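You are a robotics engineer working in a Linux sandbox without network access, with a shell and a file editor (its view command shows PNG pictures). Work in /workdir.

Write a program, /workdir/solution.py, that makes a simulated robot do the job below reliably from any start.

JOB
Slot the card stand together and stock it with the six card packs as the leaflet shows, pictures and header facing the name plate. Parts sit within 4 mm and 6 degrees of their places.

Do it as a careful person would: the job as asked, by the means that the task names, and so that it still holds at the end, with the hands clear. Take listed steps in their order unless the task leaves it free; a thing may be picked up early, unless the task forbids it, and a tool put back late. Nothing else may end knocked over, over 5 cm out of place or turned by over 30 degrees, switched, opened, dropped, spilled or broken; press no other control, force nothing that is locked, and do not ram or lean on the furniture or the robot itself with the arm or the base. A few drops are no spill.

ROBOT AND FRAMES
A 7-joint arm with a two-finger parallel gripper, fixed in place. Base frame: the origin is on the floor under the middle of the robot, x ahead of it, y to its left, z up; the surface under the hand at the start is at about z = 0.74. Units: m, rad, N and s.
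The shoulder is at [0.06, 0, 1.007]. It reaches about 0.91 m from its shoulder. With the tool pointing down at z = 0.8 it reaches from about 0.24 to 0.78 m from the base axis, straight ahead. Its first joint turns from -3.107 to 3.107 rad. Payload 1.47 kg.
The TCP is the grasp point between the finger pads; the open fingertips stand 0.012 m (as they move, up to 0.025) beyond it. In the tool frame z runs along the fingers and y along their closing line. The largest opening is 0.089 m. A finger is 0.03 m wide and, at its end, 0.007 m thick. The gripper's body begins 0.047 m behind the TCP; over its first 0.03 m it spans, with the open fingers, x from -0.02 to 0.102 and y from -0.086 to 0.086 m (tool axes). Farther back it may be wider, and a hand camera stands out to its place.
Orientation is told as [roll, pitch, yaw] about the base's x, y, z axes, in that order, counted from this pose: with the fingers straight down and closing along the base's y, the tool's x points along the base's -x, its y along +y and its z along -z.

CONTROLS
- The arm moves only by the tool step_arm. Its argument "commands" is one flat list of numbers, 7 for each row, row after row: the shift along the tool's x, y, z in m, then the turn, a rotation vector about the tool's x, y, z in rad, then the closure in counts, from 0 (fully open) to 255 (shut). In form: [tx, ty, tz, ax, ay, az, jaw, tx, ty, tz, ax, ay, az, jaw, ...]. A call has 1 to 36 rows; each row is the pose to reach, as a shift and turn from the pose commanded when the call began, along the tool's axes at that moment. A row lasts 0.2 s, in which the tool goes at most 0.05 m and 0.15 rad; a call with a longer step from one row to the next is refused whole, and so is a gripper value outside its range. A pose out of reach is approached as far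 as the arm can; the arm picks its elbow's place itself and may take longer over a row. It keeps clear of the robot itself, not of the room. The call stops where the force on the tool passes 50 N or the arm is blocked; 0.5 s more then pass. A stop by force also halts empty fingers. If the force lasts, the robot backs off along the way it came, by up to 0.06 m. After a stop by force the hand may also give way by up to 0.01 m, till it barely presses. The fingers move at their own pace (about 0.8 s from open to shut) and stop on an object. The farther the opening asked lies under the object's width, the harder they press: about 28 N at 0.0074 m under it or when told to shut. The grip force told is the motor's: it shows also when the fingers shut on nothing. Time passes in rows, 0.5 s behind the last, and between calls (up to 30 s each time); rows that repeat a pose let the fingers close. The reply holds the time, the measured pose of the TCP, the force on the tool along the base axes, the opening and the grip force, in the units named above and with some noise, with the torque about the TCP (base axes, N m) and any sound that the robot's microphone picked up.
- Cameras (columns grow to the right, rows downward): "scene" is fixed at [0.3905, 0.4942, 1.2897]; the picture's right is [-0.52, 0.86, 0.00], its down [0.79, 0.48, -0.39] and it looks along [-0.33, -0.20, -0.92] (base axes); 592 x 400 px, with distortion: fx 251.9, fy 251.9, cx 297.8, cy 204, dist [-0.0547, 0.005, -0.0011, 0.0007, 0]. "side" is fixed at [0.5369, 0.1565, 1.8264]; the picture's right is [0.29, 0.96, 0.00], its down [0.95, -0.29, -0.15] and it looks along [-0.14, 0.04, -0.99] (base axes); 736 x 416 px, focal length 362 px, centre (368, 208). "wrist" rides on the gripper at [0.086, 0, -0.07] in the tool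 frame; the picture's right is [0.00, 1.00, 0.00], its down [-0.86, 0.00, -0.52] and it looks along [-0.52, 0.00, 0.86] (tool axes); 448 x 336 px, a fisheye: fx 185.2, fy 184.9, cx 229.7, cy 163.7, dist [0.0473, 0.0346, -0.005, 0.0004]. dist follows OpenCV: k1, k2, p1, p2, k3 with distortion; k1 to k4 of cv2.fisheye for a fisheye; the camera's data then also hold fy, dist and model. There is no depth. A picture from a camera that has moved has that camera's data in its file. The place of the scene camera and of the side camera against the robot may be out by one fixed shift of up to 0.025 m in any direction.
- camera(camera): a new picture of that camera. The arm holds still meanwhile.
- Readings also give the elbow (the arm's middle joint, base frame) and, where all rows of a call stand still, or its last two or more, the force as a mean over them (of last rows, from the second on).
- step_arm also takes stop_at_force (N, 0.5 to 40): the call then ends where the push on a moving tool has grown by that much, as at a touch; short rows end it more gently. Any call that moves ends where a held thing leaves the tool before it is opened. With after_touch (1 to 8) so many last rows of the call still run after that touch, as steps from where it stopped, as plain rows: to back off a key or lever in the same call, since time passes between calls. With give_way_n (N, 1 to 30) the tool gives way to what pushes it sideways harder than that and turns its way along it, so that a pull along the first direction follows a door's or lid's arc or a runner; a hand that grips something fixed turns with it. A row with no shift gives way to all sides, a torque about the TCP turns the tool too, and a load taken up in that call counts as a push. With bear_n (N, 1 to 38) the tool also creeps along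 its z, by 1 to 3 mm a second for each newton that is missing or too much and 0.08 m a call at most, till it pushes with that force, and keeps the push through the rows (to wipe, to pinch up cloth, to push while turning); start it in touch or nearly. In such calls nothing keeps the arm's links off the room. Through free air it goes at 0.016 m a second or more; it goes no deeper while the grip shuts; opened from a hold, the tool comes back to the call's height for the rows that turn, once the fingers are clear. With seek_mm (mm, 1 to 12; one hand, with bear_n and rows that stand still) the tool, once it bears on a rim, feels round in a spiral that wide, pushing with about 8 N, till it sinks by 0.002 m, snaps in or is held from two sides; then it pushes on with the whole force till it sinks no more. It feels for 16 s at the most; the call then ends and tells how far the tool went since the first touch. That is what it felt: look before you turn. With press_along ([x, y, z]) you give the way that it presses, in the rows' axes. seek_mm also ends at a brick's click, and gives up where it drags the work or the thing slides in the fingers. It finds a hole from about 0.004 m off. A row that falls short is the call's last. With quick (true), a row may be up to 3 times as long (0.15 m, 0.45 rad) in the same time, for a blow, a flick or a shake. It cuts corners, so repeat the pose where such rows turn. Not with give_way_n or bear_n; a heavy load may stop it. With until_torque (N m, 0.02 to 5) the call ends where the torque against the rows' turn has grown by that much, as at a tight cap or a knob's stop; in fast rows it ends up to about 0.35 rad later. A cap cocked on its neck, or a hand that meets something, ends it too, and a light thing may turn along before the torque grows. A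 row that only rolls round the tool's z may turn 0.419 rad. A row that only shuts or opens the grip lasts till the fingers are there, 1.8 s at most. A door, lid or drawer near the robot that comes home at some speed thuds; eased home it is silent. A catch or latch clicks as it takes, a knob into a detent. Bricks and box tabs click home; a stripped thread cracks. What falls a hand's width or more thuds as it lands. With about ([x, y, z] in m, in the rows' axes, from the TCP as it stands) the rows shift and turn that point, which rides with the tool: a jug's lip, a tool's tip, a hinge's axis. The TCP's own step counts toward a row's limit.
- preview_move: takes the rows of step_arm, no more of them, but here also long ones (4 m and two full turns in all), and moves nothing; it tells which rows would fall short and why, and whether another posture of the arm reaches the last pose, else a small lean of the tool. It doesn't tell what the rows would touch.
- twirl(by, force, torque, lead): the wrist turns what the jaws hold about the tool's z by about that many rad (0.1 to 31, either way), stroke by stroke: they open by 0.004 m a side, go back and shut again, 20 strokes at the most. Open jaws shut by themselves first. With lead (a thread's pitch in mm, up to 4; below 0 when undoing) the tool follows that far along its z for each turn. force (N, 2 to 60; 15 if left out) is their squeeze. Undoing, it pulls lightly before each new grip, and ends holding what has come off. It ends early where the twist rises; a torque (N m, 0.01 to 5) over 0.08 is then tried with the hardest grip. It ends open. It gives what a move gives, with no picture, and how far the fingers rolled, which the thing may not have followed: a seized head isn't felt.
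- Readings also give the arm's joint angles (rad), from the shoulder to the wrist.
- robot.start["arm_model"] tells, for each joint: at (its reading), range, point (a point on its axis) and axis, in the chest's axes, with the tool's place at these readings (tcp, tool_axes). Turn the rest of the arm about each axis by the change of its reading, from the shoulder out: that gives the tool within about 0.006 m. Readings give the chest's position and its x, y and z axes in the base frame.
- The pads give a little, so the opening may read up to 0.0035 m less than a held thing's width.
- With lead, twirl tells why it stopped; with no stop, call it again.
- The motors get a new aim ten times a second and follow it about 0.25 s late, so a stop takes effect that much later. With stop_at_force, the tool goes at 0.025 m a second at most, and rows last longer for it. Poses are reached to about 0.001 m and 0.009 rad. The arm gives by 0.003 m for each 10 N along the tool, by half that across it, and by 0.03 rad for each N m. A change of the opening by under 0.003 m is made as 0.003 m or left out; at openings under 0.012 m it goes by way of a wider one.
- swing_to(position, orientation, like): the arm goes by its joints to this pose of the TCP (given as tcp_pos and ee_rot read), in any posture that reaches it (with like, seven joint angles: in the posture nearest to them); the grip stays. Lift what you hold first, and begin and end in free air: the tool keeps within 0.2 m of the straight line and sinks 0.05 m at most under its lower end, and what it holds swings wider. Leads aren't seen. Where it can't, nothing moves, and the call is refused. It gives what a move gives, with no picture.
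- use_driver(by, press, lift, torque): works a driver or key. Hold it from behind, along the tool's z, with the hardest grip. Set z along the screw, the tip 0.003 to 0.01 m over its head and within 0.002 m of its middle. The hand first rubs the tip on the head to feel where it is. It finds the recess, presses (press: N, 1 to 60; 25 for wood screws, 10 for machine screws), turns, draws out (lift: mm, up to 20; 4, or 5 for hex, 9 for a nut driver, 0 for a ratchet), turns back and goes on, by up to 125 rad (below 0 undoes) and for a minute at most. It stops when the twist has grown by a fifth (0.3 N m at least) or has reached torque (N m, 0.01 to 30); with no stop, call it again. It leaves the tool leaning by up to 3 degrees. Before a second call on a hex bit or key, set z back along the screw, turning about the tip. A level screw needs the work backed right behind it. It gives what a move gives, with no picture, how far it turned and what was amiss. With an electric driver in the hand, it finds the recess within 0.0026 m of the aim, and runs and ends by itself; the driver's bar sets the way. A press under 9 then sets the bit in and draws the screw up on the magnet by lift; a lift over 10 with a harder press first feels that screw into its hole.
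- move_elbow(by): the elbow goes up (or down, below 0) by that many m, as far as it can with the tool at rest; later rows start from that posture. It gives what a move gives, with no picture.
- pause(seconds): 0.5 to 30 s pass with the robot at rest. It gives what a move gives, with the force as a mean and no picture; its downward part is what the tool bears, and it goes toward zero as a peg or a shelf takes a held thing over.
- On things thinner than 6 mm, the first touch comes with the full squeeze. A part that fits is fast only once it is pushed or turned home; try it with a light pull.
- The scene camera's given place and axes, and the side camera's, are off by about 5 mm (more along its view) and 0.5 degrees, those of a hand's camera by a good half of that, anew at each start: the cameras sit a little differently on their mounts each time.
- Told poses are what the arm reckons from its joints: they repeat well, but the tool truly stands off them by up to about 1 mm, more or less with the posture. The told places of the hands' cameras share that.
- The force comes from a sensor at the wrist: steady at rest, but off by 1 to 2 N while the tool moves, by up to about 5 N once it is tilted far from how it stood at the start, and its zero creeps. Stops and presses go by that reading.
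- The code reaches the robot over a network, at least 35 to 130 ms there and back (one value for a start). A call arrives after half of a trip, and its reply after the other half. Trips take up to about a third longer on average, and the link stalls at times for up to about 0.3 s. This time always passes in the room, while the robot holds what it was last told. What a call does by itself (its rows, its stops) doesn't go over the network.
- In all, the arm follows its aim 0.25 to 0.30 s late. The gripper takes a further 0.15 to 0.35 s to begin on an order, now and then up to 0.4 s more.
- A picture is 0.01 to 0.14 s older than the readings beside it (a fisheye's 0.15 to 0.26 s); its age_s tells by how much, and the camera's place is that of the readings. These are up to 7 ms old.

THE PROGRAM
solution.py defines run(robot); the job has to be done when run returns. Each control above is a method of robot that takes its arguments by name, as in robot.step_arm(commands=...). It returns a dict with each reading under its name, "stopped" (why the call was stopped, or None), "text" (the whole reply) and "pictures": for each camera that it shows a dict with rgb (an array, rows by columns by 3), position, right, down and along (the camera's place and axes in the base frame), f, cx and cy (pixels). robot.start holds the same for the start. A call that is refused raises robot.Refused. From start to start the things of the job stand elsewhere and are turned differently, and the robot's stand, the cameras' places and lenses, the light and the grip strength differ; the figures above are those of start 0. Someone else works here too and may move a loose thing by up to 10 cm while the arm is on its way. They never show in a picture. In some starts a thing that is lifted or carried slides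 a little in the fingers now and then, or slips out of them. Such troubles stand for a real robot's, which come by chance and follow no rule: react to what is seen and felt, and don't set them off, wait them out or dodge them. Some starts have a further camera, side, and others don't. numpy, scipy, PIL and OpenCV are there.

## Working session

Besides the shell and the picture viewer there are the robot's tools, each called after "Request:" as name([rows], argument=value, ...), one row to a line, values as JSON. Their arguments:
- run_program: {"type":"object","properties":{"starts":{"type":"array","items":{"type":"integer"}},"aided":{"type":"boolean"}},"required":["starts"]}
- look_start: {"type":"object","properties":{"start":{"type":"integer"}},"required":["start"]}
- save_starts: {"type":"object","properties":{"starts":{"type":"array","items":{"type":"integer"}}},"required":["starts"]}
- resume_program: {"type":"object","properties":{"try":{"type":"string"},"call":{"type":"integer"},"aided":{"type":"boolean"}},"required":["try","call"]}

Start 0 reads:
t: 0.0
tcp_pos: [0.19, 0.4836, 1.0082]
ee_rot: [0.0, 0.0, 0.0]
ft_force: [0.0, 0.0, 0.0]
wrist_torque: [0.0, 0.0, 0.0]
width: 0.0889
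grip_force: 0.0
joint angles: [1.288, 0.08, 0.021, 1.827, -0.002, 1.236, -1.833]
elbow: [0.08, 0.0731, 1.2948]
chest position: [0.0001, 0.0, 1.0068]
chest axes: [[1.0, 0.0, 0.0], [0.0, 1.0, 0.0], [0.0, 0.0, 1.0]]
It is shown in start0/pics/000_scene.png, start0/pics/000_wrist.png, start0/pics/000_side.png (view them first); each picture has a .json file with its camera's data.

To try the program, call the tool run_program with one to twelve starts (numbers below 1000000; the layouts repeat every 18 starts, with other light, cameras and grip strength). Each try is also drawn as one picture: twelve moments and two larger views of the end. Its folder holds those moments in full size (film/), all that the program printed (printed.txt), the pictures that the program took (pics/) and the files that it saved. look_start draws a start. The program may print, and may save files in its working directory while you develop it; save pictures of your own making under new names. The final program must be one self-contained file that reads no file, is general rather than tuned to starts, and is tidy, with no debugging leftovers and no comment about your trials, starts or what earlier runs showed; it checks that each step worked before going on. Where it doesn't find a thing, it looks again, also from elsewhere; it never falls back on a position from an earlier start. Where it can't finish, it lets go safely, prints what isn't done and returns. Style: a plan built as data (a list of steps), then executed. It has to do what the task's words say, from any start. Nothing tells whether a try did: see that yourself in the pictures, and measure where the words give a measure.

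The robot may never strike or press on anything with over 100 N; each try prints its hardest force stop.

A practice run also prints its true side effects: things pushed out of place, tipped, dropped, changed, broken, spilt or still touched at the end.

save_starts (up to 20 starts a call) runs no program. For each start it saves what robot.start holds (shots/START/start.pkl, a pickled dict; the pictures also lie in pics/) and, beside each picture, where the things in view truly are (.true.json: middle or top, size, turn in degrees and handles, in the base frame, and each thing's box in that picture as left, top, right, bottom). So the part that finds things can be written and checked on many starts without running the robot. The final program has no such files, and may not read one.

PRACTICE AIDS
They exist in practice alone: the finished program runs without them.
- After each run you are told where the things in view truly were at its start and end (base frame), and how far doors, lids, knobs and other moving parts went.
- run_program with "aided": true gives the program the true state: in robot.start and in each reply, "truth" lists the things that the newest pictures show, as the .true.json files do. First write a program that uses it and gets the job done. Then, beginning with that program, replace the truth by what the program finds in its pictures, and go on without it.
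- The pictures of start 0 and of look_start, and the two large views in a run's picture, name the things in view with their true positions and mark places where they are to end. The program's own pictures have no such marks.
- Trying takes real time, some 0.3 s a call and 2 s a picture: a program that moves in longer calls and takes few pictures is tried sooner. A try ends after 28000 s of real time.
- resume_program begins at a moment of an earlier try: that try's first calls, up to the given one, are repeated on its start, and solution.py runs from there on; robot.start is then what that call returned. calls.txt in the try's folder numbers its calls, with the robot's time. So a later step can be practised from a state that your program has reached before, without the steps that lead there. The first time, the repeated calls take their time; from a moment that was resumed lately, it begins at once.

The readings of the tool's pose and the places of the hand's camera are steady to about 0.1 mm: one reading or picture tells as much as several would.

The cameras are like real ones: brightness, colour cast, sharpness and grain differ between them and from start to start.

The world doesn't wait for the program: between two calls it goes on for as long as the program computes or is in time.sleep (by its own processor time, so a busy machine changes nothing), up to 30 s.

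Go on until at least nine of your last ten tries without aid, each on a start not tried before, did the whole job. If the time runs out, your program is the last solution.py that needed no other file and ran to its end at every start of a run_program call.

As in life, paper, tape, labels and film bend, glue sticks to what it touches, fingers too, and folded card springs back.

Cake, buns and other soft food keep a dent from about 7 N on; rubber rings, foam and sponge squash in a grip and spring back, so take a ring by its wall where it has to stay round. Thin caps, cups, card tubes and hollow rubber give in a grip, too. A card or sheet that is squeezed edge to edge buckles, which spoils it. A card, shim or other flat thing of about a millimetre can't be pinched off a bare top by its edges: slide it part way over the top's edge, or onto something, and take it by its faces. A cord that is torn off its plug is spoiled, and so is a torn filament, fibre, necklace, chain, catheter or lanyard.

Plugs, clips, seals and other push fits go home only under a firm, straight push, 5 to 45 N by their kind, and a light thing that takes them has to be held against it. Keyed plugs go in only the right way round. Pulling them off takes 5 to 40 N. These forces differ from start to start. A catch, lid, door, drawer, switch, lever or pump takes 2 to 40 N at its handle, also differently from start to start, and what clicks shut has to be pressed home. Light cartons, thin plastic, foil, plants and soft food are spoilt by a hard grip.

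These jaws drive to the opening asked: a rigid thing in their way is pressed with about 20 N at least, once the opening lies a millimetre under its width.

```bash
cd /workdir; ls -laR . | head -50; nproc; free -g; python3 -c "import cv2, numpy, scipy; print(cv2.__version__, numpy.__version__, scipy.__version__)"; for f in start0/pics/*.json; do echo $f; cat $f; echo; done
```

```text
.:
total 16
drwxr-xr-x  4 agent agent 4096 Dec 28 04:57 .
drwxr-xr-x 22 root  root  4096 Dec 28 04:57 ..
drwxr-xr-x  2 agent agent 4096 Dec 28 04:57 pics
drwxr-xr-x  3 agent agent 4096 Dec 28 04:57 start0

./pics:
total 8
drwxr-xr-x 2 agent agent 4096 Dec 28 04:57 .
drwxr-xr-x 4 agent agent 4096 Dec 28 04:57 ..

./start0:
total 12
drwxr-xr-x 3 agent agent 4096 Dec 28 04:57 .
drwxr-xr-x 4 agent agent 4096 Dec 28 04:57 ..
drwxr-xr-x 2 agent agent 4096 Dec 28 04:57 pics

./start0/pics:
total 1064
drwxr-xr-x 2 agent agent   4096 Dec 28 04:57 .
drwxr-xr-x 3 agent agent   4096 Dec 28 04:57 ..
-rw-r--r-- 1 agent agent    274 Jan  1  1970 000_scene.json
-rw-r--r-- 1 agent agent 398710 Jan  1  1970 000_scene.png
-rw-r--r-- 1 agent agent    196 Jan  1  1970 000_side.json
-rw-r--r-- 1 agent agent 441184 Jan  1  1970 000_side.png
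-rw-r--r-- 1 agent agent    267 Jan  1  1970 000_wrist.json
-rw-r--r-- 1 agent agent 225205 Jan  1  1970 000_wrist.png
2
               total        used        free      shared  buff/cache   available
Mem:               3           0           3           0           0           3
Swap:              0           0           0
4.12.0 2.3.5 1.16.1
start0/pics/000_scene.json
{"position": [0.3905, 0.4942, 1.2897], "right": [-0.5182, 0.8552, 0.0], "down": [0.788, 0.4775, -0.3888], "along": [-0.3325, -0.2015, -0.9213], "f": 251.9, "cx": 297.8, "cy": 204.0, "fy": 251.9, "dist": [-0.0547, 0.005, -0.0011, 0.0007, 0], "model": "radial", "age_s": 0.09}
start0/pics/000_side.json
{"position": [0.5369, 0.1565, 1.8264], "right": [0.294, 0.9558, 0.0], "down": [0.9456, -0.2908, -0.1459], "along": [-0.1394, 0.0429, -0.9893], "f": 362.5, "cx": 368.0, "cy": 208.0, "age_s": 0.081}
start0/pics/000_wrist.json
{"position": [0.1031, 0.483, 1.0772], "right": [-0.0012, 1.0, -0.0], "down": [0.8562, 0.0011, 0.5167], "along": [0.5167, 0.0006, -0.8562], "f": 185.2, "cx": 229.7, "cy": 163.7, "fy": 184.9, "dist": [0.0473, 0.0346, -0.005, 0.0004], "model": "fisheye", "age_s": 0.237}
```

View /workdir/start0/pics/000_scene.png

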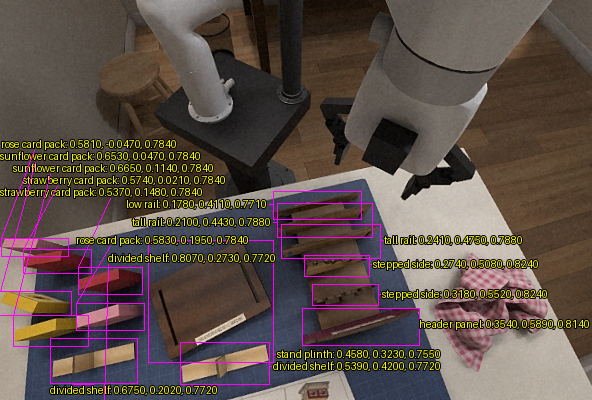

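View /workdir/start0/pics/000_wrist.png

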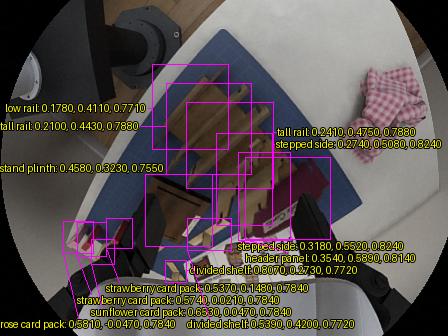

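View /workdir/start0/pics/000_side.png

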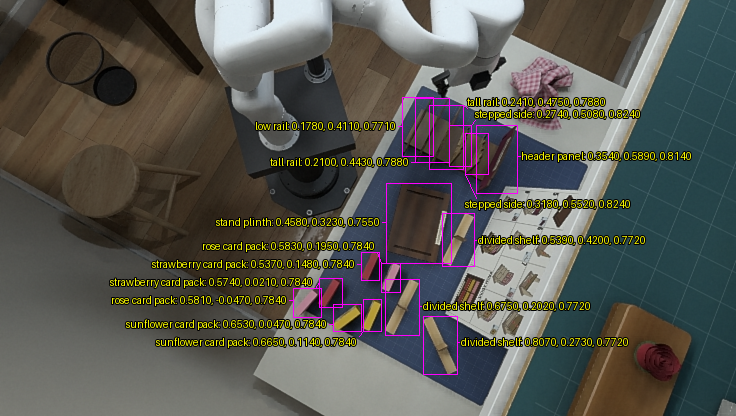

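Request:
save_starts(starts=[0,1,2,3,4,5,6,7,8,9,10,11,12,13,14,15,16,17])

```text
shots/0: start.pkl, pics/000_scene.true.json, pics/000_wrist.true.json, pics/000_side.true.json
shots/1: start.pkl, pics/000_scene.true.json, pics/000_wrist.true.json, pics/000_side.true.json
shots/2: start.pkl, pics/000_scene.true.json, pics/000_wrist.true.json, pics/000_side.true.json
shots/3: start.pkl, pics/000_scene.true.json, pics/000_wrist.true.json, pics/000_side.true.json
shots/4: start.pkl, pics/000_scene.true.json, pics/000_wrist.true.json, pics/000_side.true.json
shots/5: start.pkl, pics/000_scene.true.json, pics/000_wrist.true.json, pics/000_side.true.json
shots/6: start.pkl, pics/000_scene.true.json, pics/000_wrist.true.json, pics/000_side.true.json
shots/7: start.pkl, pics/000_scene.true.json, pics/000_wrist.true.json, pics/000_side.true.json
shots/8: start.pkl, pics/000_scene.true.json, pics/000_wrist.true.json, pics/000_side.true.json
shots/9: start.pkl, pics/000_scene.true.json, pics/000_wrist.true.json, pics/000_side.true.json
shots/10: start.pkl, pics/000_scene.true.json, pics/000_wrist.true.json, pics/000_side.true.json
shots/11: start.pkl, pics/000_scene.true.json, pics/000_wrist.true.json, pics/000_side.true.json
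shots/12: start.pkl, pics/000_scene.true.json, pics/000_wrist.true.json, pics/000_side.true.json
shots/13: start.pkl, pics/000_scene.true.json, pics/000_wrist.true.json, pics/000_side.true.json
shots/14: start.pkl, pics/000_scene.true.json, pics/000_wrist.true.json, pics/000_side.true.json
shots/15: start.pkl, pics/000_scene.true.json, pics/000_wrist.true.json, pics/000_side.true.json
shots/16: start.pkl, pics/000_scene.true.json, pics/000_wrist.true.json, pics/000_side.true.json
shots/17: start.pkl, pics/000_scene.true.json, pics/000_wrist.true.json, pics/000_side.true.json
```

Request:
look_start(start=1)

```text
t: 0.0
tcp_pos: [-0.0053, 0.449, 1.0358]
ee_rot: [0.002, 0.0, 0.0]
ft_force: [0.0, 0.0, 0.0]
wrist_torque: [0.0, 0.0, 0.0]
width: 0.0889
grip_force: 0.1
joint angles: [1.696, -0.089, 0.019, 1.943, 0.002, 1.285, -1.428]
elbow: [0.0561, 0.026, 1.3031]
chest position: [-0.0, -0.0001, 1.0072]
chest axes: [[1.0, 0.0, 0.0], [0.0, 1.0, 0.0], [0.0, 0.0, 1.0]]
pictures: runs/002_start1/pics/000_scene.png, runs/002_start1/pics/000_wrist.png, runs/002_start1/pics/000_side.png
```

```bash
cd /workdir; ls -R shots/0 runs; cat shots/0/pics/000_side.true.json; echo; python3 -c "
import pickle
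s=pickle.load(open('shots/0/start.pkl','rb'))
for k,v in s.items():
    if k=='pictures':
        for c,p in v.items():
            print(c,{a:(b if a!='rgb' else b.shape) for a,b in p.items()})
    else: print(k,repr(v))
"
```

```text
runs:
002_start1

runs/002_start1:
pics

runs/002_start1/pics:
000_scene.json
000_scene.png
000_side.json
000_side.png
000_wrist.json
000_wrist.png

shots/0:
pics
start.pkl

shots/0/pics:
000_scene.json
000_scene.png
000_scene.true.json
000_side.json
000_side.png
000_side.true.json
000_wrist.json
000_wrist.png
000_wrist.true.json
{"time_s": 0.0, "things": [{"name": "stand plinth", "centre": [0.458, 0.323, 0.755], "size": [0.21, 0.15, 0.018], "yaw": 149.0, "tilt": 0, "foot_top_z": [0.746, 0.764], "box": [386, 183, 451, 263]}, {"name": "stepped side", "centre": [0.274, 0.508, 0.824], "size": [0.012, 0.13, 0.144], "yaw": -135.0, "tilt": 0, "foot_top_z": [0.752, 0.896], "box": [449, 125, 471, 166]}, {"name": "stepped side", "centre": [0.318, 0.552, 0.824], "size": [0.012, 0.13, 0.144], "yaw": -135.0, "tilt": 0, "foot_top_z": [0.752, 0.896], "box": [465, 133, 488, 174]}, {"name": "low rail", "centre": [0.178, 0.411, 0.771], "size": [0.196, 0.005, 0.038], "yaw": -45.0, "tilt": 0, "foot_top_z": [0.752, 0.79], "box": [402, 97, 433, 156]}, {"name": "tall rail", "centre": [0.21, 0.443, 0.788], "size": [0.196, 0.005, 0.072], "yaw": -45.0, "tilt": 0, "foot_top_z": [0.752, 0.824], "box": [415, 98, 449, 162]}, {"name": "tall rail", "centre": [0.241, 0.475, 0.788], "size": [0.196, 0.005, 0.072], "yaw": -45.0, "tilt": 0, "foot_top_z": [0.752, 0.824], "box": [429, 105, 463, 169]}, {"name": "header panel", "centre": [0.354, 0.589, 0.814], "size": [0.196, 0.005, 0.125], "yaw": -45.0, "tilt": 0, "foot_top_z": [0.752, 0.877], "box": [476, 125, 517, 193]}, {"name":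 "divided shelf", "centre": [0.675, 0.202, 0.772], "size": [0.162, 0.029, 0.053], "yaw": -45.0, "tilt": 0, "foot_top_z": [0.746, 0.799], "box": [385, 279, 419, 335]}, {"name": "strawberry card pack", "centre": [0.537, 0.148, 0.784], "size": [0.076, 0.02, 0.076], "yaw": -42.0, "tilt": 0, "foot_top_z": [0.746, 0.822], "box": [361, 252, 379, 280]}, {"name": "strawberry card pack", "centre": [0.574, 0.021, 0.784], "size": [0.076, 0.02, 0.076], "yaw": -49.0, "tilt": 0, "foot_top_z": [0.746, 0.822], "box": [319, 278, 342, 307]}, {"name": "divided shelf", "centre": [0.807, 0.273, 0.772], "size": [0.162, 0.029, 0.053], "yaw": 7.0, "tilt": 0, "foot_top_z": [0.746, 0.799], "box": [423, 316, 457, 374]}, {"name": "sunflower card pack", "centre": [0.665, 0.114, 0.784], "size": [0.076, 0.02, 0.076], "yaw": -42.0, "tilt": 0, "foot_top_z": [0.746, 0.822], "box": [363, 299, 381, 331]}, {"name": "sunflower card pack", "centre": [0.653, 0.047, 0.784], "size": [0.076, 0.02, 0.076], "yaw": -71.0, "tilt": 0, "foot_top_z": [0.746, 0.822], "box": [333, 304, 361, 331]}, {"name": "divided shelf", "centre": [0.539, 0.42, 0.772], "size": [0.162, 0.029, 0.053], "yaw": -45.0, "tilt": 0, "foot_top_z": [0.746, 0.799], "box": [442, 213, 474, 266]}, {"name": "rose card pack", "centre": [0.583, 0.195, 0.784], "size": [0.076, 0.02, 0.076], "yaw": -42.0, "tilt": 0, "foot_top_z": [0.746, 0.822], "box": [381, 263, 400, 292]}, {"name": "rose card pack", "centre": [0.581, -0.047, 0.784], "size": [0.076, 0.02, 0.076], "yaw": -58.0, "tilt": 0, "foot_top_z": [0.746, 0.822], "box": [293, 288, 321, 317]}]}
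stopped None
text 't: 0.0\ntcp_pos: [0.19, 0.4836, 1.0082]\nee_rot: [0.0, 0.0, 0.0]\nft_force: [0.0, 0.0, 0.0]\nwrist_torque: [0.0, 0.0, 0.0]\nwidth: 0.0889\ngrip_force: 0.0\njoint angles: [1.288, 0.08, 0.021, 1.827, -0.002, 1.236, -1.833]\nelbow: [0.08, 0.0731, 1.2948]\nchest position: [0.0001, 0.0, 1.0068]\nchest axes: [[1.0, 0.0, 0.0], [0.0, 1.0, 0.0], [0.0, 0.0, 1.0]]'
t 0.0
tcp_pos [0.19, 0.4836, 1.0082]
ee_rot [0.0, 0.0, 0.0]
ft_force [0.0, 0.0, 0.0]
wrist_torque [0.0, 0.0, 0.0]
width 0.0889
grip_force 0.0
joint angles [1.288, 0.08, 0.021, 1.827, -0.002, 1.236, -1.833]
elbow [0.08, 0.0731, 1.2948]
chest position [0.0001, 0.0, 1.0068]
chest axes [[1.0, 0.0, 0.0], [0.0, 1.0, 0.0], [0.0, 0.0, 1.0]]
scene {'position': array([0.3905, 0.4942, 1.2897]), 'right': array([-0.5182,  0.8552,  0.    ]), 'down': array([ 0.788 ,  0.4775, -0.3888]), 'along': array([-0.3325, -0.2015, -0.9213]), 'f': 251.9, 'cx': 297.8, 'cy': 204.0, 'fy': 251.9, 'dist': array([-0.0547,  0.005 , -0.0011,  0.0007,  0.    ]), 'model': 'radial', 'age_s': 0.09, 'rgb': (400, 592, 3)}
wrist {'position': array([0.1031, 0.483 , 1.0772]), 'right': array([-0.0012,  1.    , -0.    ]), 'down': array([0.8562, 0.0011, 0.5167]), 'along': array([ 5.167e-01,  6.000e-04, -8.562e-01]), 'f': 185.2, 'cx': 229.7, 'cy': 163.7, 'fy': 184.9, 'dist': array([ 0.0473,  0.0346, -0.005 ,  0.0004]), 'model': 'fisheye', 'age_s': 0.237, 'rgb': (336, 448, 3)}
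side {'position': array([0.5369, 0.1565, 1.8264]), 'right': array([0.294 , 0.9558, 0.    ]), 'down': array([ 0.9456, -0.2908, -0.1459]), 'along': array([-0.1394,  0.0429, -0.9893]), 'f': 362.5, 'cx': 368.0, 'cy': 208.0, 'age_s': 0.081, 'rgb': (416, 736, 3)}
arm_model {'at': [1.28893, 0.08029, 0.02025, 1.82666, -0.00227, 1.23534, -1.83225], 'range': [[-3.05433, 3.05433], [-2.02458, 2.05949], [-3.05433, 3.05433], [-0.05236, 3.15905], [-3.05433, 3.05433], [-1.65806, 3.10669], [-3.05433, 3.05433]], 'point': [[0.06, 0.0, 0.0], [0.06, 0.0, 0.0], [0.0665, 0.0226, 0.2921], [0.0801, 0.0731, 0.2878], [0.1703, 0.4101, 0.2481], [0.1703, 0.4101, 0.2481], [0.1899, 0.4835, 0.151]], 'axis': [[0.0, 0.0, 1.0], [-0.9605, 0.2782, 0.0], [0.0223, 0.077, 0.9968], [-0.9659, 0.2587, 0.0016], [0.2437, 0.912, -0.3298], [-0.9661, 0.258, -0.0005], [0.0003, -0.0008, -1.0]], 'slides': [False, False, False, False, False, False, False], 'tcp': [0.19, 0.4834, 0.0012], 'tool_axes': [[-1.0, -0.0005, -0.0003], [-0.0005, 1.0, -0.0008], [0.0003, -0.0008, -1.0]]}
```

View /workdir/runs/002_start1/pics/000_scene.png

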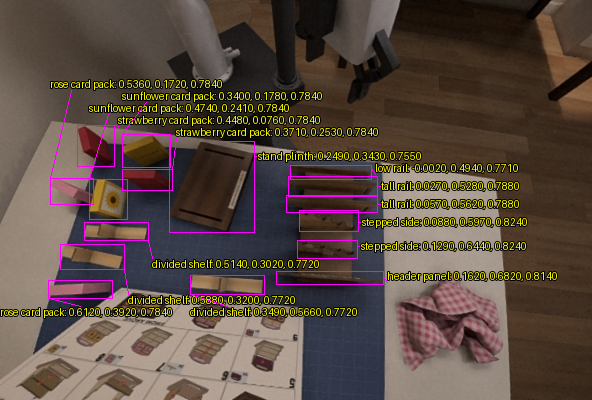

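```bash
cd /workdir; mkdir -p v; cat > lib0.py <<'E'
import pickle, json, numpy as np, cv2
def start(i): return pickle.load(open(f'/workdir/shots/{i}/start.pkl','rb'))
def truth(i):
    out={}
    best=[]
    for c in ('scene','side','wrist'):
        try: t=json.load(open(f'/workdir/shots/{i}/pics/000_{c}.true.json'))['things']
        except FileNotFoundError: continue
        for x in t: out[(x['name'],tuple(x['centre']))]=x
    return list(out.values())
def save(n,rgb): cv2.imwrite('/workdir/v/'+n,cv2.cvtColor(np.ascontiguousarray(rgb),cv2.COLOR_RGB2BGR))
E
python3 -c "
from lib0 import *
ims=[cv2.resize(start(i)['pictures']['scene']['rgb'],(592,400)) for i in range(18)]
for k in range(2):
    save(f'sc{k}.png',np.vstack([np.hstack(ims[9*k+3*r:9*k+3*r+3]) for r in range(3)]))
for i in range(18):
    s=start(i); print(i, list(s['pictures']), s['tcp_pos'], s['pictures']['scene']['position'], s['pictures']['scene']['rgb'].shape, s['pictures']['wrist']['rgb'].shape, s['chest position'], s['pictures']['wrist']['f'])
    for t in truth(i): print('    ',t['name'],t['centre'],t['size'],t['yaw'], round(np.hypot(t['centre'][0]-.06,t['centre'][1]),3))
" > v/all.txt; grep -v '^  ' v/all.txt; head -70 v/all.txt
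```

```text
0 ['scene', 'wrist', 'side'] [0.19, 0.4836, 1.0082] [0.3905 0.4942 1.2897] (400, 592, 3) (336, 448, 3) [0.0001, 0.0, 1.0068] 185.2
1 ['scene', 'wrist', 'side'] [-0.0053, 0.449, 1.0358] [0.215  0.6431 1.2887] (400, 592, 3) (336, 448, 3) [-0.0, -0.0001, 1.0072] 185.2
2 ['scene', 'wrist', 'side'] [0.439, -0.1469, 1.0083] [0.2234 0.4883 1.2902] (400, 592, 3) (336, 448, 3) [-0.0, 0.0002, 1.0069] 185.2
3 ['scene', 'wrist', 'side'] [0.4475, 0.0076, 1.023] [0.0554 0.6301 1.2964] (400, 592, 3) (336, 448, 3) [0.0001, -0.0003, 1.0072] 185.2
4 ['scene', 'wrist', 'side'] [0.4392, 0.3042, 1.0405] [0.4026 0.6334 1.2929] (400, 592, 3) (336, 448, 3) [-0.0001, 0.0001, 1.007] 185.2
5 ['scene', 'wrist', 'side'] [0.453, -0.042, 1.0493] [0.0675 0.6381 1.2969] (400, 592, 3) (336, 448, 3) [0.0001, 0.0001, 1.0069] 185.2
6 ['scene', 'wrist', 'side'] [0.4117, 0.2719, 1.0664] [0.0691 0.5006 1.2948] (400, 592, 3) (336, 448, 3) [-0.0, -0.0001, 1.0069] 185.2
7 ['scene', 'wrist', 'side'] [0.4139, 0.2072, 1.0278] [0.4102 0.4967 1.4496] (400, 592, 3) (336, 448, 3) [-0.0001, 0.0002, 1.007] 185.2
8 ['scene', 'wrist', 'side'] [0.4153, -0.2036, 1.0292] [0.2334 0.4891 1.4533] (400, 592, 3) (336, 448, 3) [-0.0, -0.0001, 1.0072] 185.2
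9 ['scene', 'wrist', 'side'] [0.3271, 0.1437, 1.0827] [0.0708 0.6419 1.2982] (400, 592, 3) (336, 448, 3) [-0.0, -0.0, 1.0069] 185.2
10 ['scene', 'wrist', 'side'] [0.3749, 0.1132, 1.0684] [0.0664 0.6436 1.4535] (400, 592, 3) (336, 448, 3) [-0.0001, 0.0001, 1.007] 185.2
11 ['scene', 'wrist', 'side'] [0.4606, -0.2705, 0.9936] [0.2218 0.4827 1.2933] (400, 592, 3) (336, 448, 3) [-0.0, 0.0001, 1.007] 185.2
12 ['scene', 'wrist', 'side'] [0.1595, 0.3486, 1.0965] [0.2165 0.4888 1.29  ] (400, 592, 3) (336, 448, 3) [0.0002, 0.0001, 1.0069] 185.2
13 ['scene', 'wrist', 'side'] [0.1586, 0.3287, 1.0729] [0.398  0.4976 1.4477] (400, 592, 3) (336, 448, 3) [0.0001, -0.0002, 1.007] 185.2
14 ['scene', 'wrist', 'side'] [0.4299, 0.0345, 1.015] [0.2228 0.485  1.2908] (400, 592, 3) (336, 448, 3) [0.0001, 0.0001, 1.007] 185.2
15 ['scene', 'wrist', 'side'] [0.4856, -0.0076, 0.9982] [0.067  0.6434 1.454 ] (400, 592, 3) (336, 448, 3) [-0.0002, -0.0, 1.007] 185.2
16 ['scene', 'wrist', 'side'] [0.3863, -0.2261, 1.0836] [0.3916 0.485  1.4532] (400, 592, 3) (336, 448, 3) [0.0001, 0.0, 1.0071] 185.2
17 ['scene', 'wrist', 'side'] [0.4621, -0.2672, 0.9876] [0.0723 0.4958 1.4587] (400, 592, 3) (336, 448, 3) [0.0002, 0.0001, 1.007] 185.2
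0 ['scene', 'wrist', 'side'] [0.19, 0.4836, 1.0082] [0.3905 0.4942 1.2897] (400, 592, 3) (336, 448, 3) [0.0001, 0.0, 1.0068] 185.2
     stand plinth [0.458, 0.323, 0.755] [0.21, 0.15, 0.018] 149.0 0.513
     stepped side [0.274, 0.508, 0.824] [0.012, 0.13, 0.144] -135.0 0.551
     stepped side [0.318, 0.552, 0.824] [0.012, 0.13, 0.144] -135.0 0.609
     low rail [0.178, 0.411, 0.771] [0.196, 0.005, 0.038] -45.0 0.428
     tall rail [0.21, 0.443, 0.788] [0.196, 0.005, 0.072] -45.0 0.468
     tall rail [0.241, 0.475, 0.788] [0.196, 0.005, 0.072] -45.0 0.508
     header panel [0.354, 0.589, 0.814] [0.196, 0.005, 0.125] -45.0 0.658
     divided shelf [0.675, 0.202, 0.772] [0.162, 0.029, 0.053] -45.0 0.647
     strawberry card pack [0.537, 0.148, 0.784] [0.076, 0.02, 0.076] -42.0 0.499
     strawberry card pack [0.574, 0.021, 0.784] [0.076, 0.02, 0.076] -49.0 0.514
     divided shelf [0.807, 0.273, 0.772] [0.162, 0.029, 0.053] 7.0 0.795
     sunflower card pack [0.665, 0.114, 0.784] [0.076, 0.02, 0.076] -42.0 0.616
     sunflower card pack [0.653, 0.047, 0.784] [0.076, 0.02, 0.076] -71.0 0.595
     divided shelf [0.539, 0.42, 0.772] [0.162, 0.029, 0.053] -45.0 0.637
     rose card pack [0.583, 0.195, 0.784] [0.076, 0.02, 0.076] -42.0 0.558
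     rose card pack [0.581, -0.047, 0.784] [0.076, 0.02, 0.076] -58.0 0.523
1 ['scene', 'wrist', 'side'] [-0.0053, 0.449, 1.0358] [0.215  0.6431 1.2887] (400, 592, 3) (336, 448, 3) [-0.0, -0.0001, 1.0072] 185.2
     stand plinth [0.249, 0.343, 0.755] [0.21, 0.15, 0.018] -141.0 0.392
     stepped side [0.088, 0.597, 0.824] [0.012, 0.13, 0.144] -131.0 0.598
     stepped side [0.129, 0.644, 0.824] [0.012, 0.13, 0.144] -131.0 0.648
     low rail [-0.002, 0.494, 0.771] [0.196, 0.005, 0.038] -41.0 0.498
     tall rail [0.027, 0.528, 0.788] [0.196, 0.005, 0.072] -41.0 0.529
     tall rail [0.057, 0.562, 0.788] [0.196, 0.005, 0.072] -41.0 0.562
     header panel [0.162, 0.682, 0.814] [0.196, 0.005, 0.125] -41.0 0.69
     divided shelf [0.514, 0.302, 0.772] [0.162, 0.029, 0.053] -38.0 0.545
     strawberry card pack [0.371, 0.253, 0.784] [0.076, 0.02, 0.076] -38.0 0.401
     strawberry card pack [0.448, 0.076, 0.784] [0.076, 0.02, 0.076] 82.0 0.395
     divided shelf [0.588, 0.32, 0.772] [0.162, 0.029, 0.053] -46.0 0.617
     sunflower card pack [0.474, 0.241, 0.784] [0.076, 0.02, 0.076] -125.0 0.479
     sunflower card pack [0.34, 0.178, 0.784] [0.076, 0.02, 0.076] -13.0 0.332
     divided shelf [0.349, 0.566, 0.772] [0.162, 0.029, 0.053] -40.0 0.636
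     rose card pack [0.536, 0.172, 0.784] [0.076, 0.02, 0.076] 120.0 0.506
     rose card pack [0.612, 0.392, 0.784] [0.076, 0.02, 0.076] 148.0 0.677
2 ['scene', 'wrist', 'side'] [0.439, -0.1469, 1.0083] [0.2234 0.4883 1.2902] (400, 592, 3) (336, 448, 3) [-0.0, 0.0002, 1.0069] 185.2
     stand plinth [0.53, 0.276, 0.755] [0.21, 0.15, 0.018] -45.0 0.545
     stepped side [0.365, 0.464, 0.824] [0.012, 0.13, 0.144] -135.0 0.555
     stepped side [0.409, 0.508, 0.824] [0.012, 0.13, 0.144] -135.0 0.616
     low rail [0.269, 0.368, 0.771] [0.196, 0.005, 0.038] -45.0 0.423
     tall rail [0.301, 0.4, 0.788] [0.196, 0.005, 0.072] -45.0 0.467
     tall rail [0.332, 0.431, 0.788] [0.196, 0.005, 0.072] -45.0 0.51
     header panel [0.445, 0.544, 0.814] [0.196, 0.005, 0.125] -45.0 0.666
     divided shelf [0.764, 0.156, 0.772] [0.162, 0.029, 0.053] -45.0 0.721
     strawberry card pack [0.758, -0.031, 0.784] [0.076, 0.02, 0.076] 110.0 0.699
     strawberry card pack [0.731, -0.146, 0.75] [0.076, 0.02, 0.076] -157.0 0.687
     divided shelf [0.802, 0.035, 0.772] [0.162, 0.029, 0.053] 145.0 0.743
     sunflower card pack [0.887, 0.194, 0.784] [0.076, 0.02, 0.076] -26.0 0.849
     sunflower card pack [0.632, -0.038, 0.784] [0.076, 0.02, 0.076] -79.0 0.573
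     divided shelf [0.629, 0.375, 0.772] [0.162, 0.029, 0.053] -45.0 0.681
     rose card pack [0.672, 0.148, 0.784] [0.076, 0.02, 0.076] -42.0 0.63
     rose card pack [0.692, 0.035, 0.784] [0.076, 0.02, 0.076] 120.0 0.633
3 ['scene', 'wrist', 'side'] [0.4475, 0.0076, 1.023] [0.0554 0.6301 1.2964] (400, 592, 3) (336, 448, 3) [0.0001, -0.0003, 1.0072] 185.2
     stand plinth [0.46, 0.205, 0.755] [0.21, 0.15, 0.018] -45.0 0.449
     stepped side [0.295, 0.393, 0.824] [0.012, 0.13, 0.144] -135.0 0.458
     stepped side [0.338, 0.437, 0.824] [0.012, 0.13, 0.144] -135.0 0.518
     low rail [0.198, 0.297, 0.771] [0.196, 0.005, 0.038] -45.0 0.327
     tall rail [0.23, 0.329, 0.788] [0.196, 0.005, 0.072] -45.0 0.37
     tall rail [0.262, 0.361, 0.788] [0.196, 0.005, 0.072] -45.0 0.414
     header panel [0.375, 0.474, 0.814] [0.196, 0.005, 0.125] -45.0 0.569
     divided shelf [0.693, 0.085, 0.772] [0.162, 0.029, 0.053] -45.0 0.639
     strawberry card pack [0.555, 0.032, 0.784] [0.076, 0.02, 0.076] -42.0 0.496
     strawberry card pack [0.631, 0.012, 0.784] [0.076, 0.02, 0.076] -53.0 0.571
     divided shelf [0.803, 0.147, 0.772] [0.162, 0.029, 0.053] -142.0 0.757
     sunflower card pack [0.783, -0.002, 0.784] [0.076, 0.02, 0.076] 73.0 0.723
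     sunflower card pack [0.681, -0.029, 0.784] [0.076, 0.02, 0.076] -131.0 0.622
     divided shelf [0.62, 0.226, 0.772] [0.162, 0.029, 0.053] 136.0 0.604
     rose card pack [0.485, -0.048, 0.784] [0.076, 0.02, 0.076] -49.0 0.428
     rose card pack [0.718, -0.082, 0.784] [0.076, 0.02, 0.076] -145.0 0.663
4 ['scene', 'wrist', 'side'] [0.4392, 0.3042, 1.0405] [0.4026 0.6334 1.2929] (400, 592, 3) (336, 448, 3) [-0.0001, 0.0001, 1.007] 185.2
     stand plinth [0.495, 0.265, 0.755] [0.21, 0.15, 0.018] 56.0 0.509
```

View /workdir/v/sc0.png

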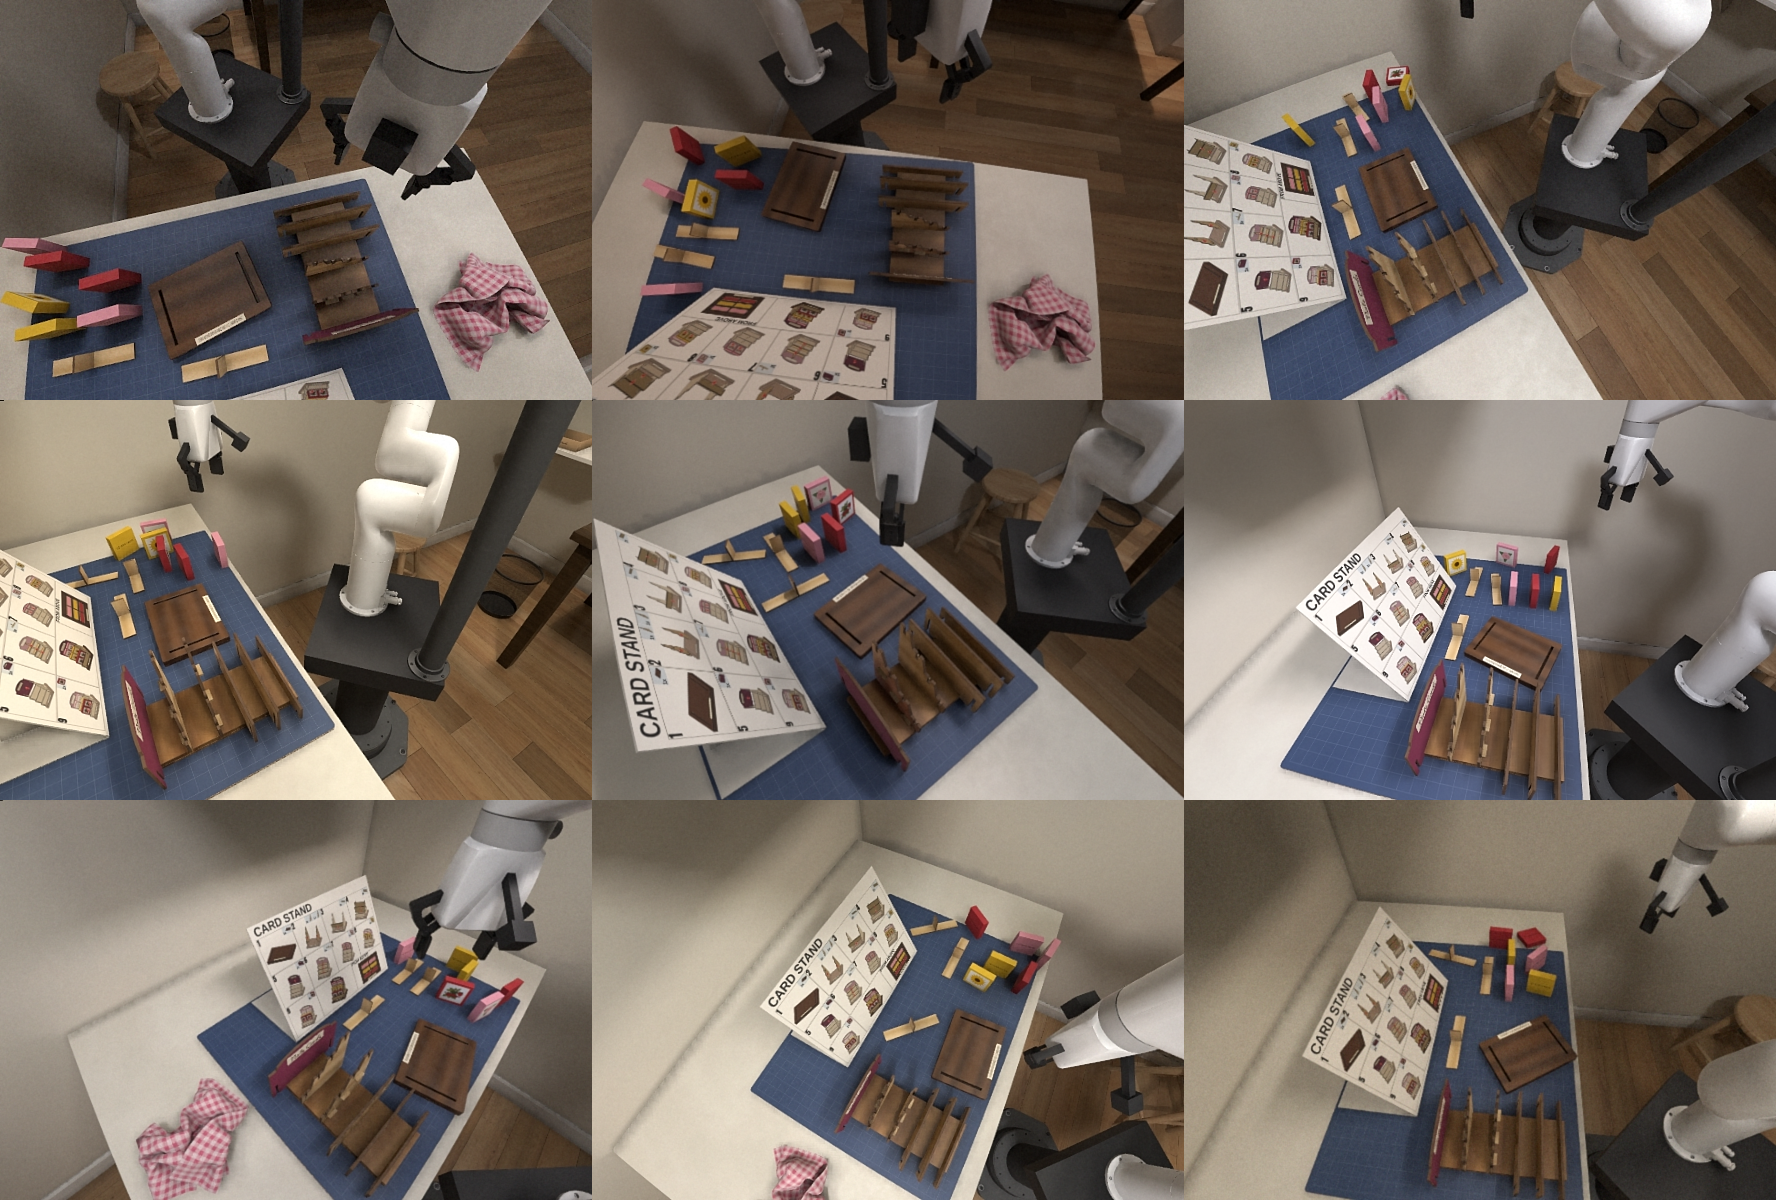

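View /workdir/v/sc1.png

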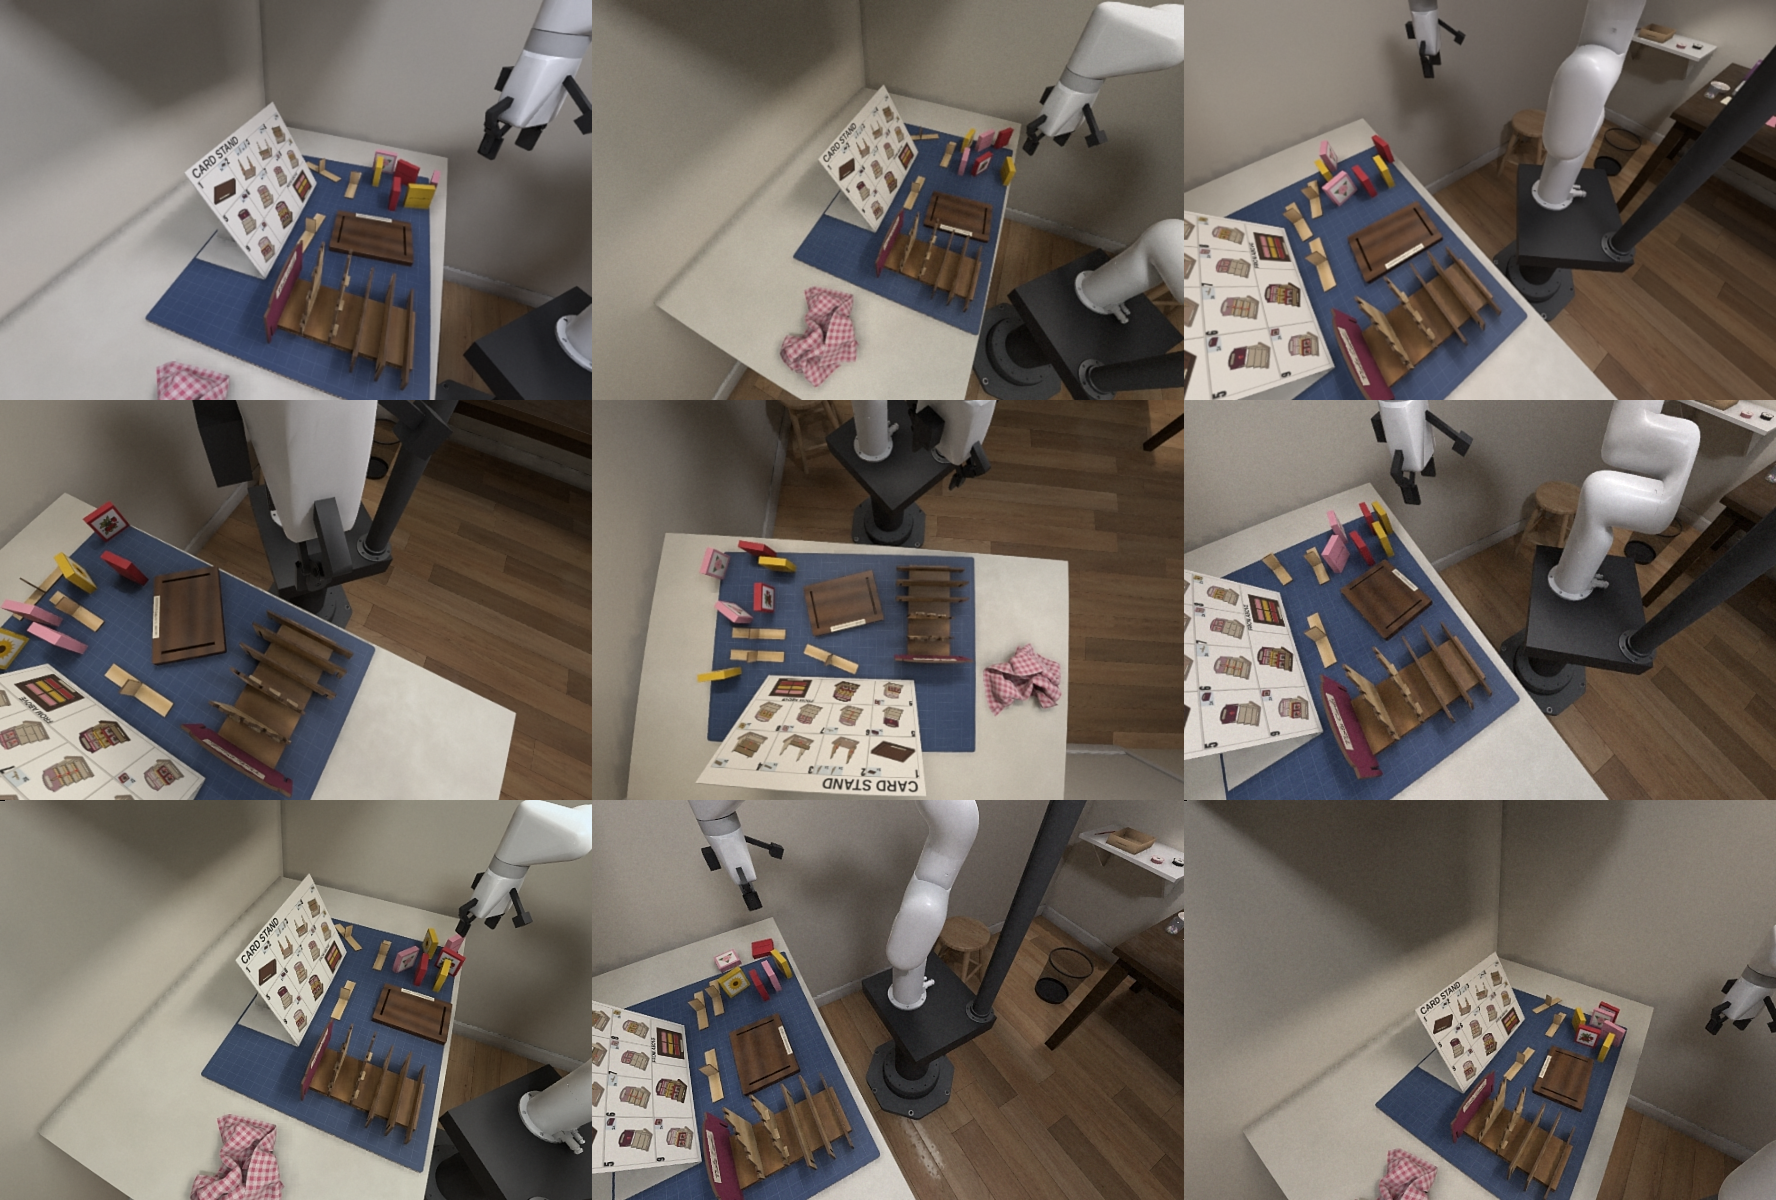

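```bash
cd /workdir; python3 -c "
from lib0 import *
ab={'stand plinth':'PL','stepped side':'SS','low rail':'LR','tall rail':'TR','header panel':'HP','divided shelf':'DS','strawberry card pack':'st','sunflower card pack':'su','rose card pack':'ro'}
keys=set()
for i in range(18):
    T=truth(i)
    print(i,len(T),' '.join('%s(%d,%d%s|%d%s r%d)'%(ab.get(t['name'],t['name']),t['centre'][0]*1000,t['centre'][1]*1000,'' if t['tilt']==0 else ',z%d'%(t['centre'][2]*1000),t['yaw'],'' if t['tilt']==0 else ' T%d'%t['tilt'],1000*np.hypot(t['centre'][0]-.06,t['centre'][1])) for t in T if t['name']!='tall rail'))
    for t in T: keys|=set(t)
print(keys)
for t in truth(2): 
  if t['tilt']: print(t)
"; python3 -c "
from lib0 import *
a=start(4)['pictures']['scene']['rgb'][100:370,0:260]
b=start(2)['pictures']['scene']['rgb'][100:370,0:260]
save('l.png',cv2.resize(np.hstack([np.rot90(a,-1),np.rot90(b,-1)]),None,fx=3,fy=3,interpolation=cv2.INTER_CUBIC))
"
```

```text
0 16 PL(458,323|149 r512) SS(274,508|-135 r551) SS(318,552|-135 r609) LR(178,411|-45 r427) HP(354,589|-45 r658) DS(675,202|-45 r647) st(537,148|-42 r499) st(574,21|-49 r514) DS(807,273|7 r795) su(665,114|-42 r615) su(653,47|-71 r594) DS(539,420|-45 r637) ro(583,195|-42 r558) ro(581,-47|-58 r523)
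1 16 PL(249,343|-141 r391) SS(88,597|-131 r597) SS(129,644|-131 r647) LR(-2,494|-41 r497) HP(162,682|-41 r689) DS(514,302|-38 r545) st(371,253|-38 r400) st(448,76|82 r395) DS(588,320|-46 r617) su(474,241|-125 r479) su(340,178|-13 r331) DS(349,566|-40 r635) ro(536,172|120 r506) ro(612,392|148 r677)
2 16 PL(530,276|-45 r545) SS(365,464|-135 r555) SS(409,508|-135 r616) LR(269,368|-45 r423) HP(445,544|-45 r666) DS(764,156|-45 r721) st(758,-31|110 r698) st(731,-146,z750|-157 T90 r686) DS(802,35|145 r742) su(887,194|-26 r849) su(632,-38|-79 r573) DS(629,375|-45 r681) ro(672,148|-42 r629) ro(692,35|120 r632)
3 16 PL(460,205|-45 r449) SS(295,393|-135 r457) SS(338,437|-135 r517) LR(198,297|-45 r327) HP(375,474|-45 r569) DS(693,85|-45 r638) st(555,32|-42 r496) st(631,12|-53 r571) DS(803,147|-142 r757) su(783,-2|73 r723) su(681,-29|-131 r621) DS(620,226|136 r603) ro(485,-48|-49 r427) ro(718,-82|-145 r663)
4 16 PL(495,265|56 r509) SS(368,431|-135 r529) SS(412,475|-135 r591) LR(272,335|-45 r396) HP(448,512|-45 r642) DS(768,124|-45 r718) st(630,70|-42 r574) st(632,-38|-115 r573) DS(881,161|17 r836) su(757,35|-42 r697) su(757,-36|126 r697) DS(679,247|44 r666) ro(676,116|-42 r626) ro(722,-96|-129 r668)
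5 16 PL(395,319|-155 r462) SS(259,500|-135 r538) SS(303,543|-135 r594) LR(163,403|-45 r415) HP(339,580|-45 r643) DS(630,200|146 r604) st(520,138|-42 r480) st(615,-35|113 r556) DS(704,237|-45 r686) su(789,260|-92 r773) su(474,92|-49 r424) DS(523,410|-45 r618) ro(566,184|-42 r538) ro(730,78|-153 r674)
6 16 PL(391,175|149 r374) SS(287,416|-135 r473) SS(331,460|-135 r533) LR(191,320|-45 r345) HP(368,496|-45 r583) DS(685,107|-45 r634) st(604,64|-114 r547) st(598,-92|120 r545) DS(731,153|-45 r688) su(747,-21|48 r687) su(674,1|131 r614) DS(551,326|-45 r589) ro(798,154|126 r753) ro(542,0|-63 r482)
7 16 PL(486,253|-41 r495) SS(390,484|-137 r585) SS(435,527|-137 r646) LR(291,390|-47 r453) HP(472,562|-47 r696) DS(780,165|-47 r738) st(863,63|7 r805) st(634,15|-52 r574) DS(910,187|-93 r870) su(696,67|43 r639) su(676,145|-143 r632) DS(604,380|91 r663) ro(685,-96|124 r632) ro(741,-53|55 r683)
8 16 PL(448,146|78 r414) SS(330,358|-135 r448) SS(374,402|-135 r510) LR(233,262|-45 r313) HP(410,438|-45 r560) DS(728,49|-45 r669) st(804,-71|42 r747) st(766,-183,z753|75 T93 r729) DS(861,91|-148 r806) su(718,-39|-42 r659) su(577,-30|32 r517) DS(594,269|-45 r597) ro(636,42|-42 r577) ro(653,-88|95 r599)
9 16 PL(486,257|54 r497) SS(307,453|-131 r515) SS(348,500|-131 r577) LR(218,350|-41 r384) HP(382,539|-41 r627) DS(727,174|-41 r689) st(593,111|-38 r544) st(676,2|20 r616) DS(840,242|23 r816) su(723,85|-38 r668) su(555,49|62 r497) DS(565,404|-47 r646) ro(584,-31|-49 r524) ro(771,24|-135 r711)
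10 16 PL(437,243|-129 r448) SS(324,421|-134 r496) SS(367,465|-134 r557) LR(229,323|-44 r364) HP(403,502|-44 r607) DS(727,118|-44 r677) st(598,54|-74 r540) st(699,-126,z783|102 T8 r651) DS(869,179|75 r828) su(737,26|-55 r677) su(531,-17|-27 r471) DS(590,335|-44 r626) ro(635,109|-41 r585) ro(714,-42|102 r655)
11 16 PL(493,207|-138 r479) SS(371,399|-134 r505) SS(414,443|-134 r567) LR(276,301|-44 r370) HP(450,480|-44 r618) DS(797,93|125 r742) st(636,40|-41 r577) st(634,-113|-38 r585) DS(801,178|140 r762) su(771,23|-41 r711) su(591,-6|-48 r531) DS(663,293|132 r670) ro(699,75|-112 r643) ro(813,-64|-65 r755)
12 16 PL(371,220|84 r380) SS(231,446|-135 r477) SS(275,489|-135 r534) LR(134,349|-45 r356) HP(312,526|-45 r583) DS(628,136|-45 r584) st(490,83|-42 r437) st(534,-75|-149 r479) DS(717,53|47 r659) su(769,197|-129 r735) su(606,60|-64 r549) DS(495,355|-45 r561) ro(636,215|142 r614) ro(699,137|-28 r653)
13 16 PL(464,346|153 r531) SS(301,538|-132 r589) SS(342,584|-132 r648) LR(209,437|-42 r461) HP(377,622|-42 r698) DS(714,250|-42 r700) st(625,194|-128 r597) st(554,66|-50 r498) DS(758,298|-42 r758) su(856,280|-32 r843) su(535,142|-46 r495) DS(595,446|118 r696) ro(718,168|-76 r679) ro(678,14|-143 r618)
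14 16 PL(544,152|-32 r507) SS(392,380|-134 r504) SS(435,425|-134 r566) LR(297,282|-44 r368) HP(470,462|-44 r617) DS(796,80|-44 r740) st(660,24|-41 r600) st(698,-102|-48 r646) DS(916,113|-32 r863) su(657,-115|137 r607) su(615,-23|-48 r555) DS(658,296|-44 r667) ro(726,57|97 r668) ro(781,-48|-51 r722)
15 16 PL(442,134|45 r404) SS(299,389|-135 r456) SS(342,433|-135 r516) LR(203,292|-45 r325) HP(379,470|-45 r568) DS(700,84|-45 r645) st(563,29|-42 r503) st(561,-82|-157 r507) DS(834,154|4 r789) su(661,-77|155 r605) su(517,-17|-49 r457) DS(564,302|-45 r587) ro(621,50|-82 r563) ro(626,-150|103 r585)
16 16 PL(524,-15|-90 r464) SS(543,234|180 r536) SS(605,234|180 r593) LR(406,236|-90 r418) HP(656,233|-90 r639) DS(614,-297|89 r628) st(471,-237|95 r474) st(419,-454,z750|-10 T90 r578) DS(667,-267|-90 r663) su(541,-293|-159 r563) su(380,-296|103 r435) DS(664,-17|-90 r604) ro(425,-258|95 r446) ro(551,-456,z750|-172 T90 r670)
17 16 PL(554,123|143 r509) SS(393,348|-133 r481) SS(436,393|-133 r543) LR(300,249|-43 r345) HP(471,431|-43 r595) DS(801,51|-43 r742) st(684,-15|-128 r624) st(790,-157|-145 r746) DS(926,40|116 r866) su(766,-20|-12 r706) su(620,-53|-47 r562) DS(634,251|133 r626) ro(762,-117|-137 r711) ro(680,-111|30 r629)
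{'foot_top_z', 'size', 'box', 'centre', 'tilt', 'name', 'yaw'}
{'name': 'strawberry card pack', 'centre': [0.731, -0.146, 0.75], 'size': [0.076, 0.02, 0.076], 'yaw': -157.0, 'tilt': 90, 'foot_top_z': [0.74, 0.76], 'box': [211, 204, 249, 235]}
```

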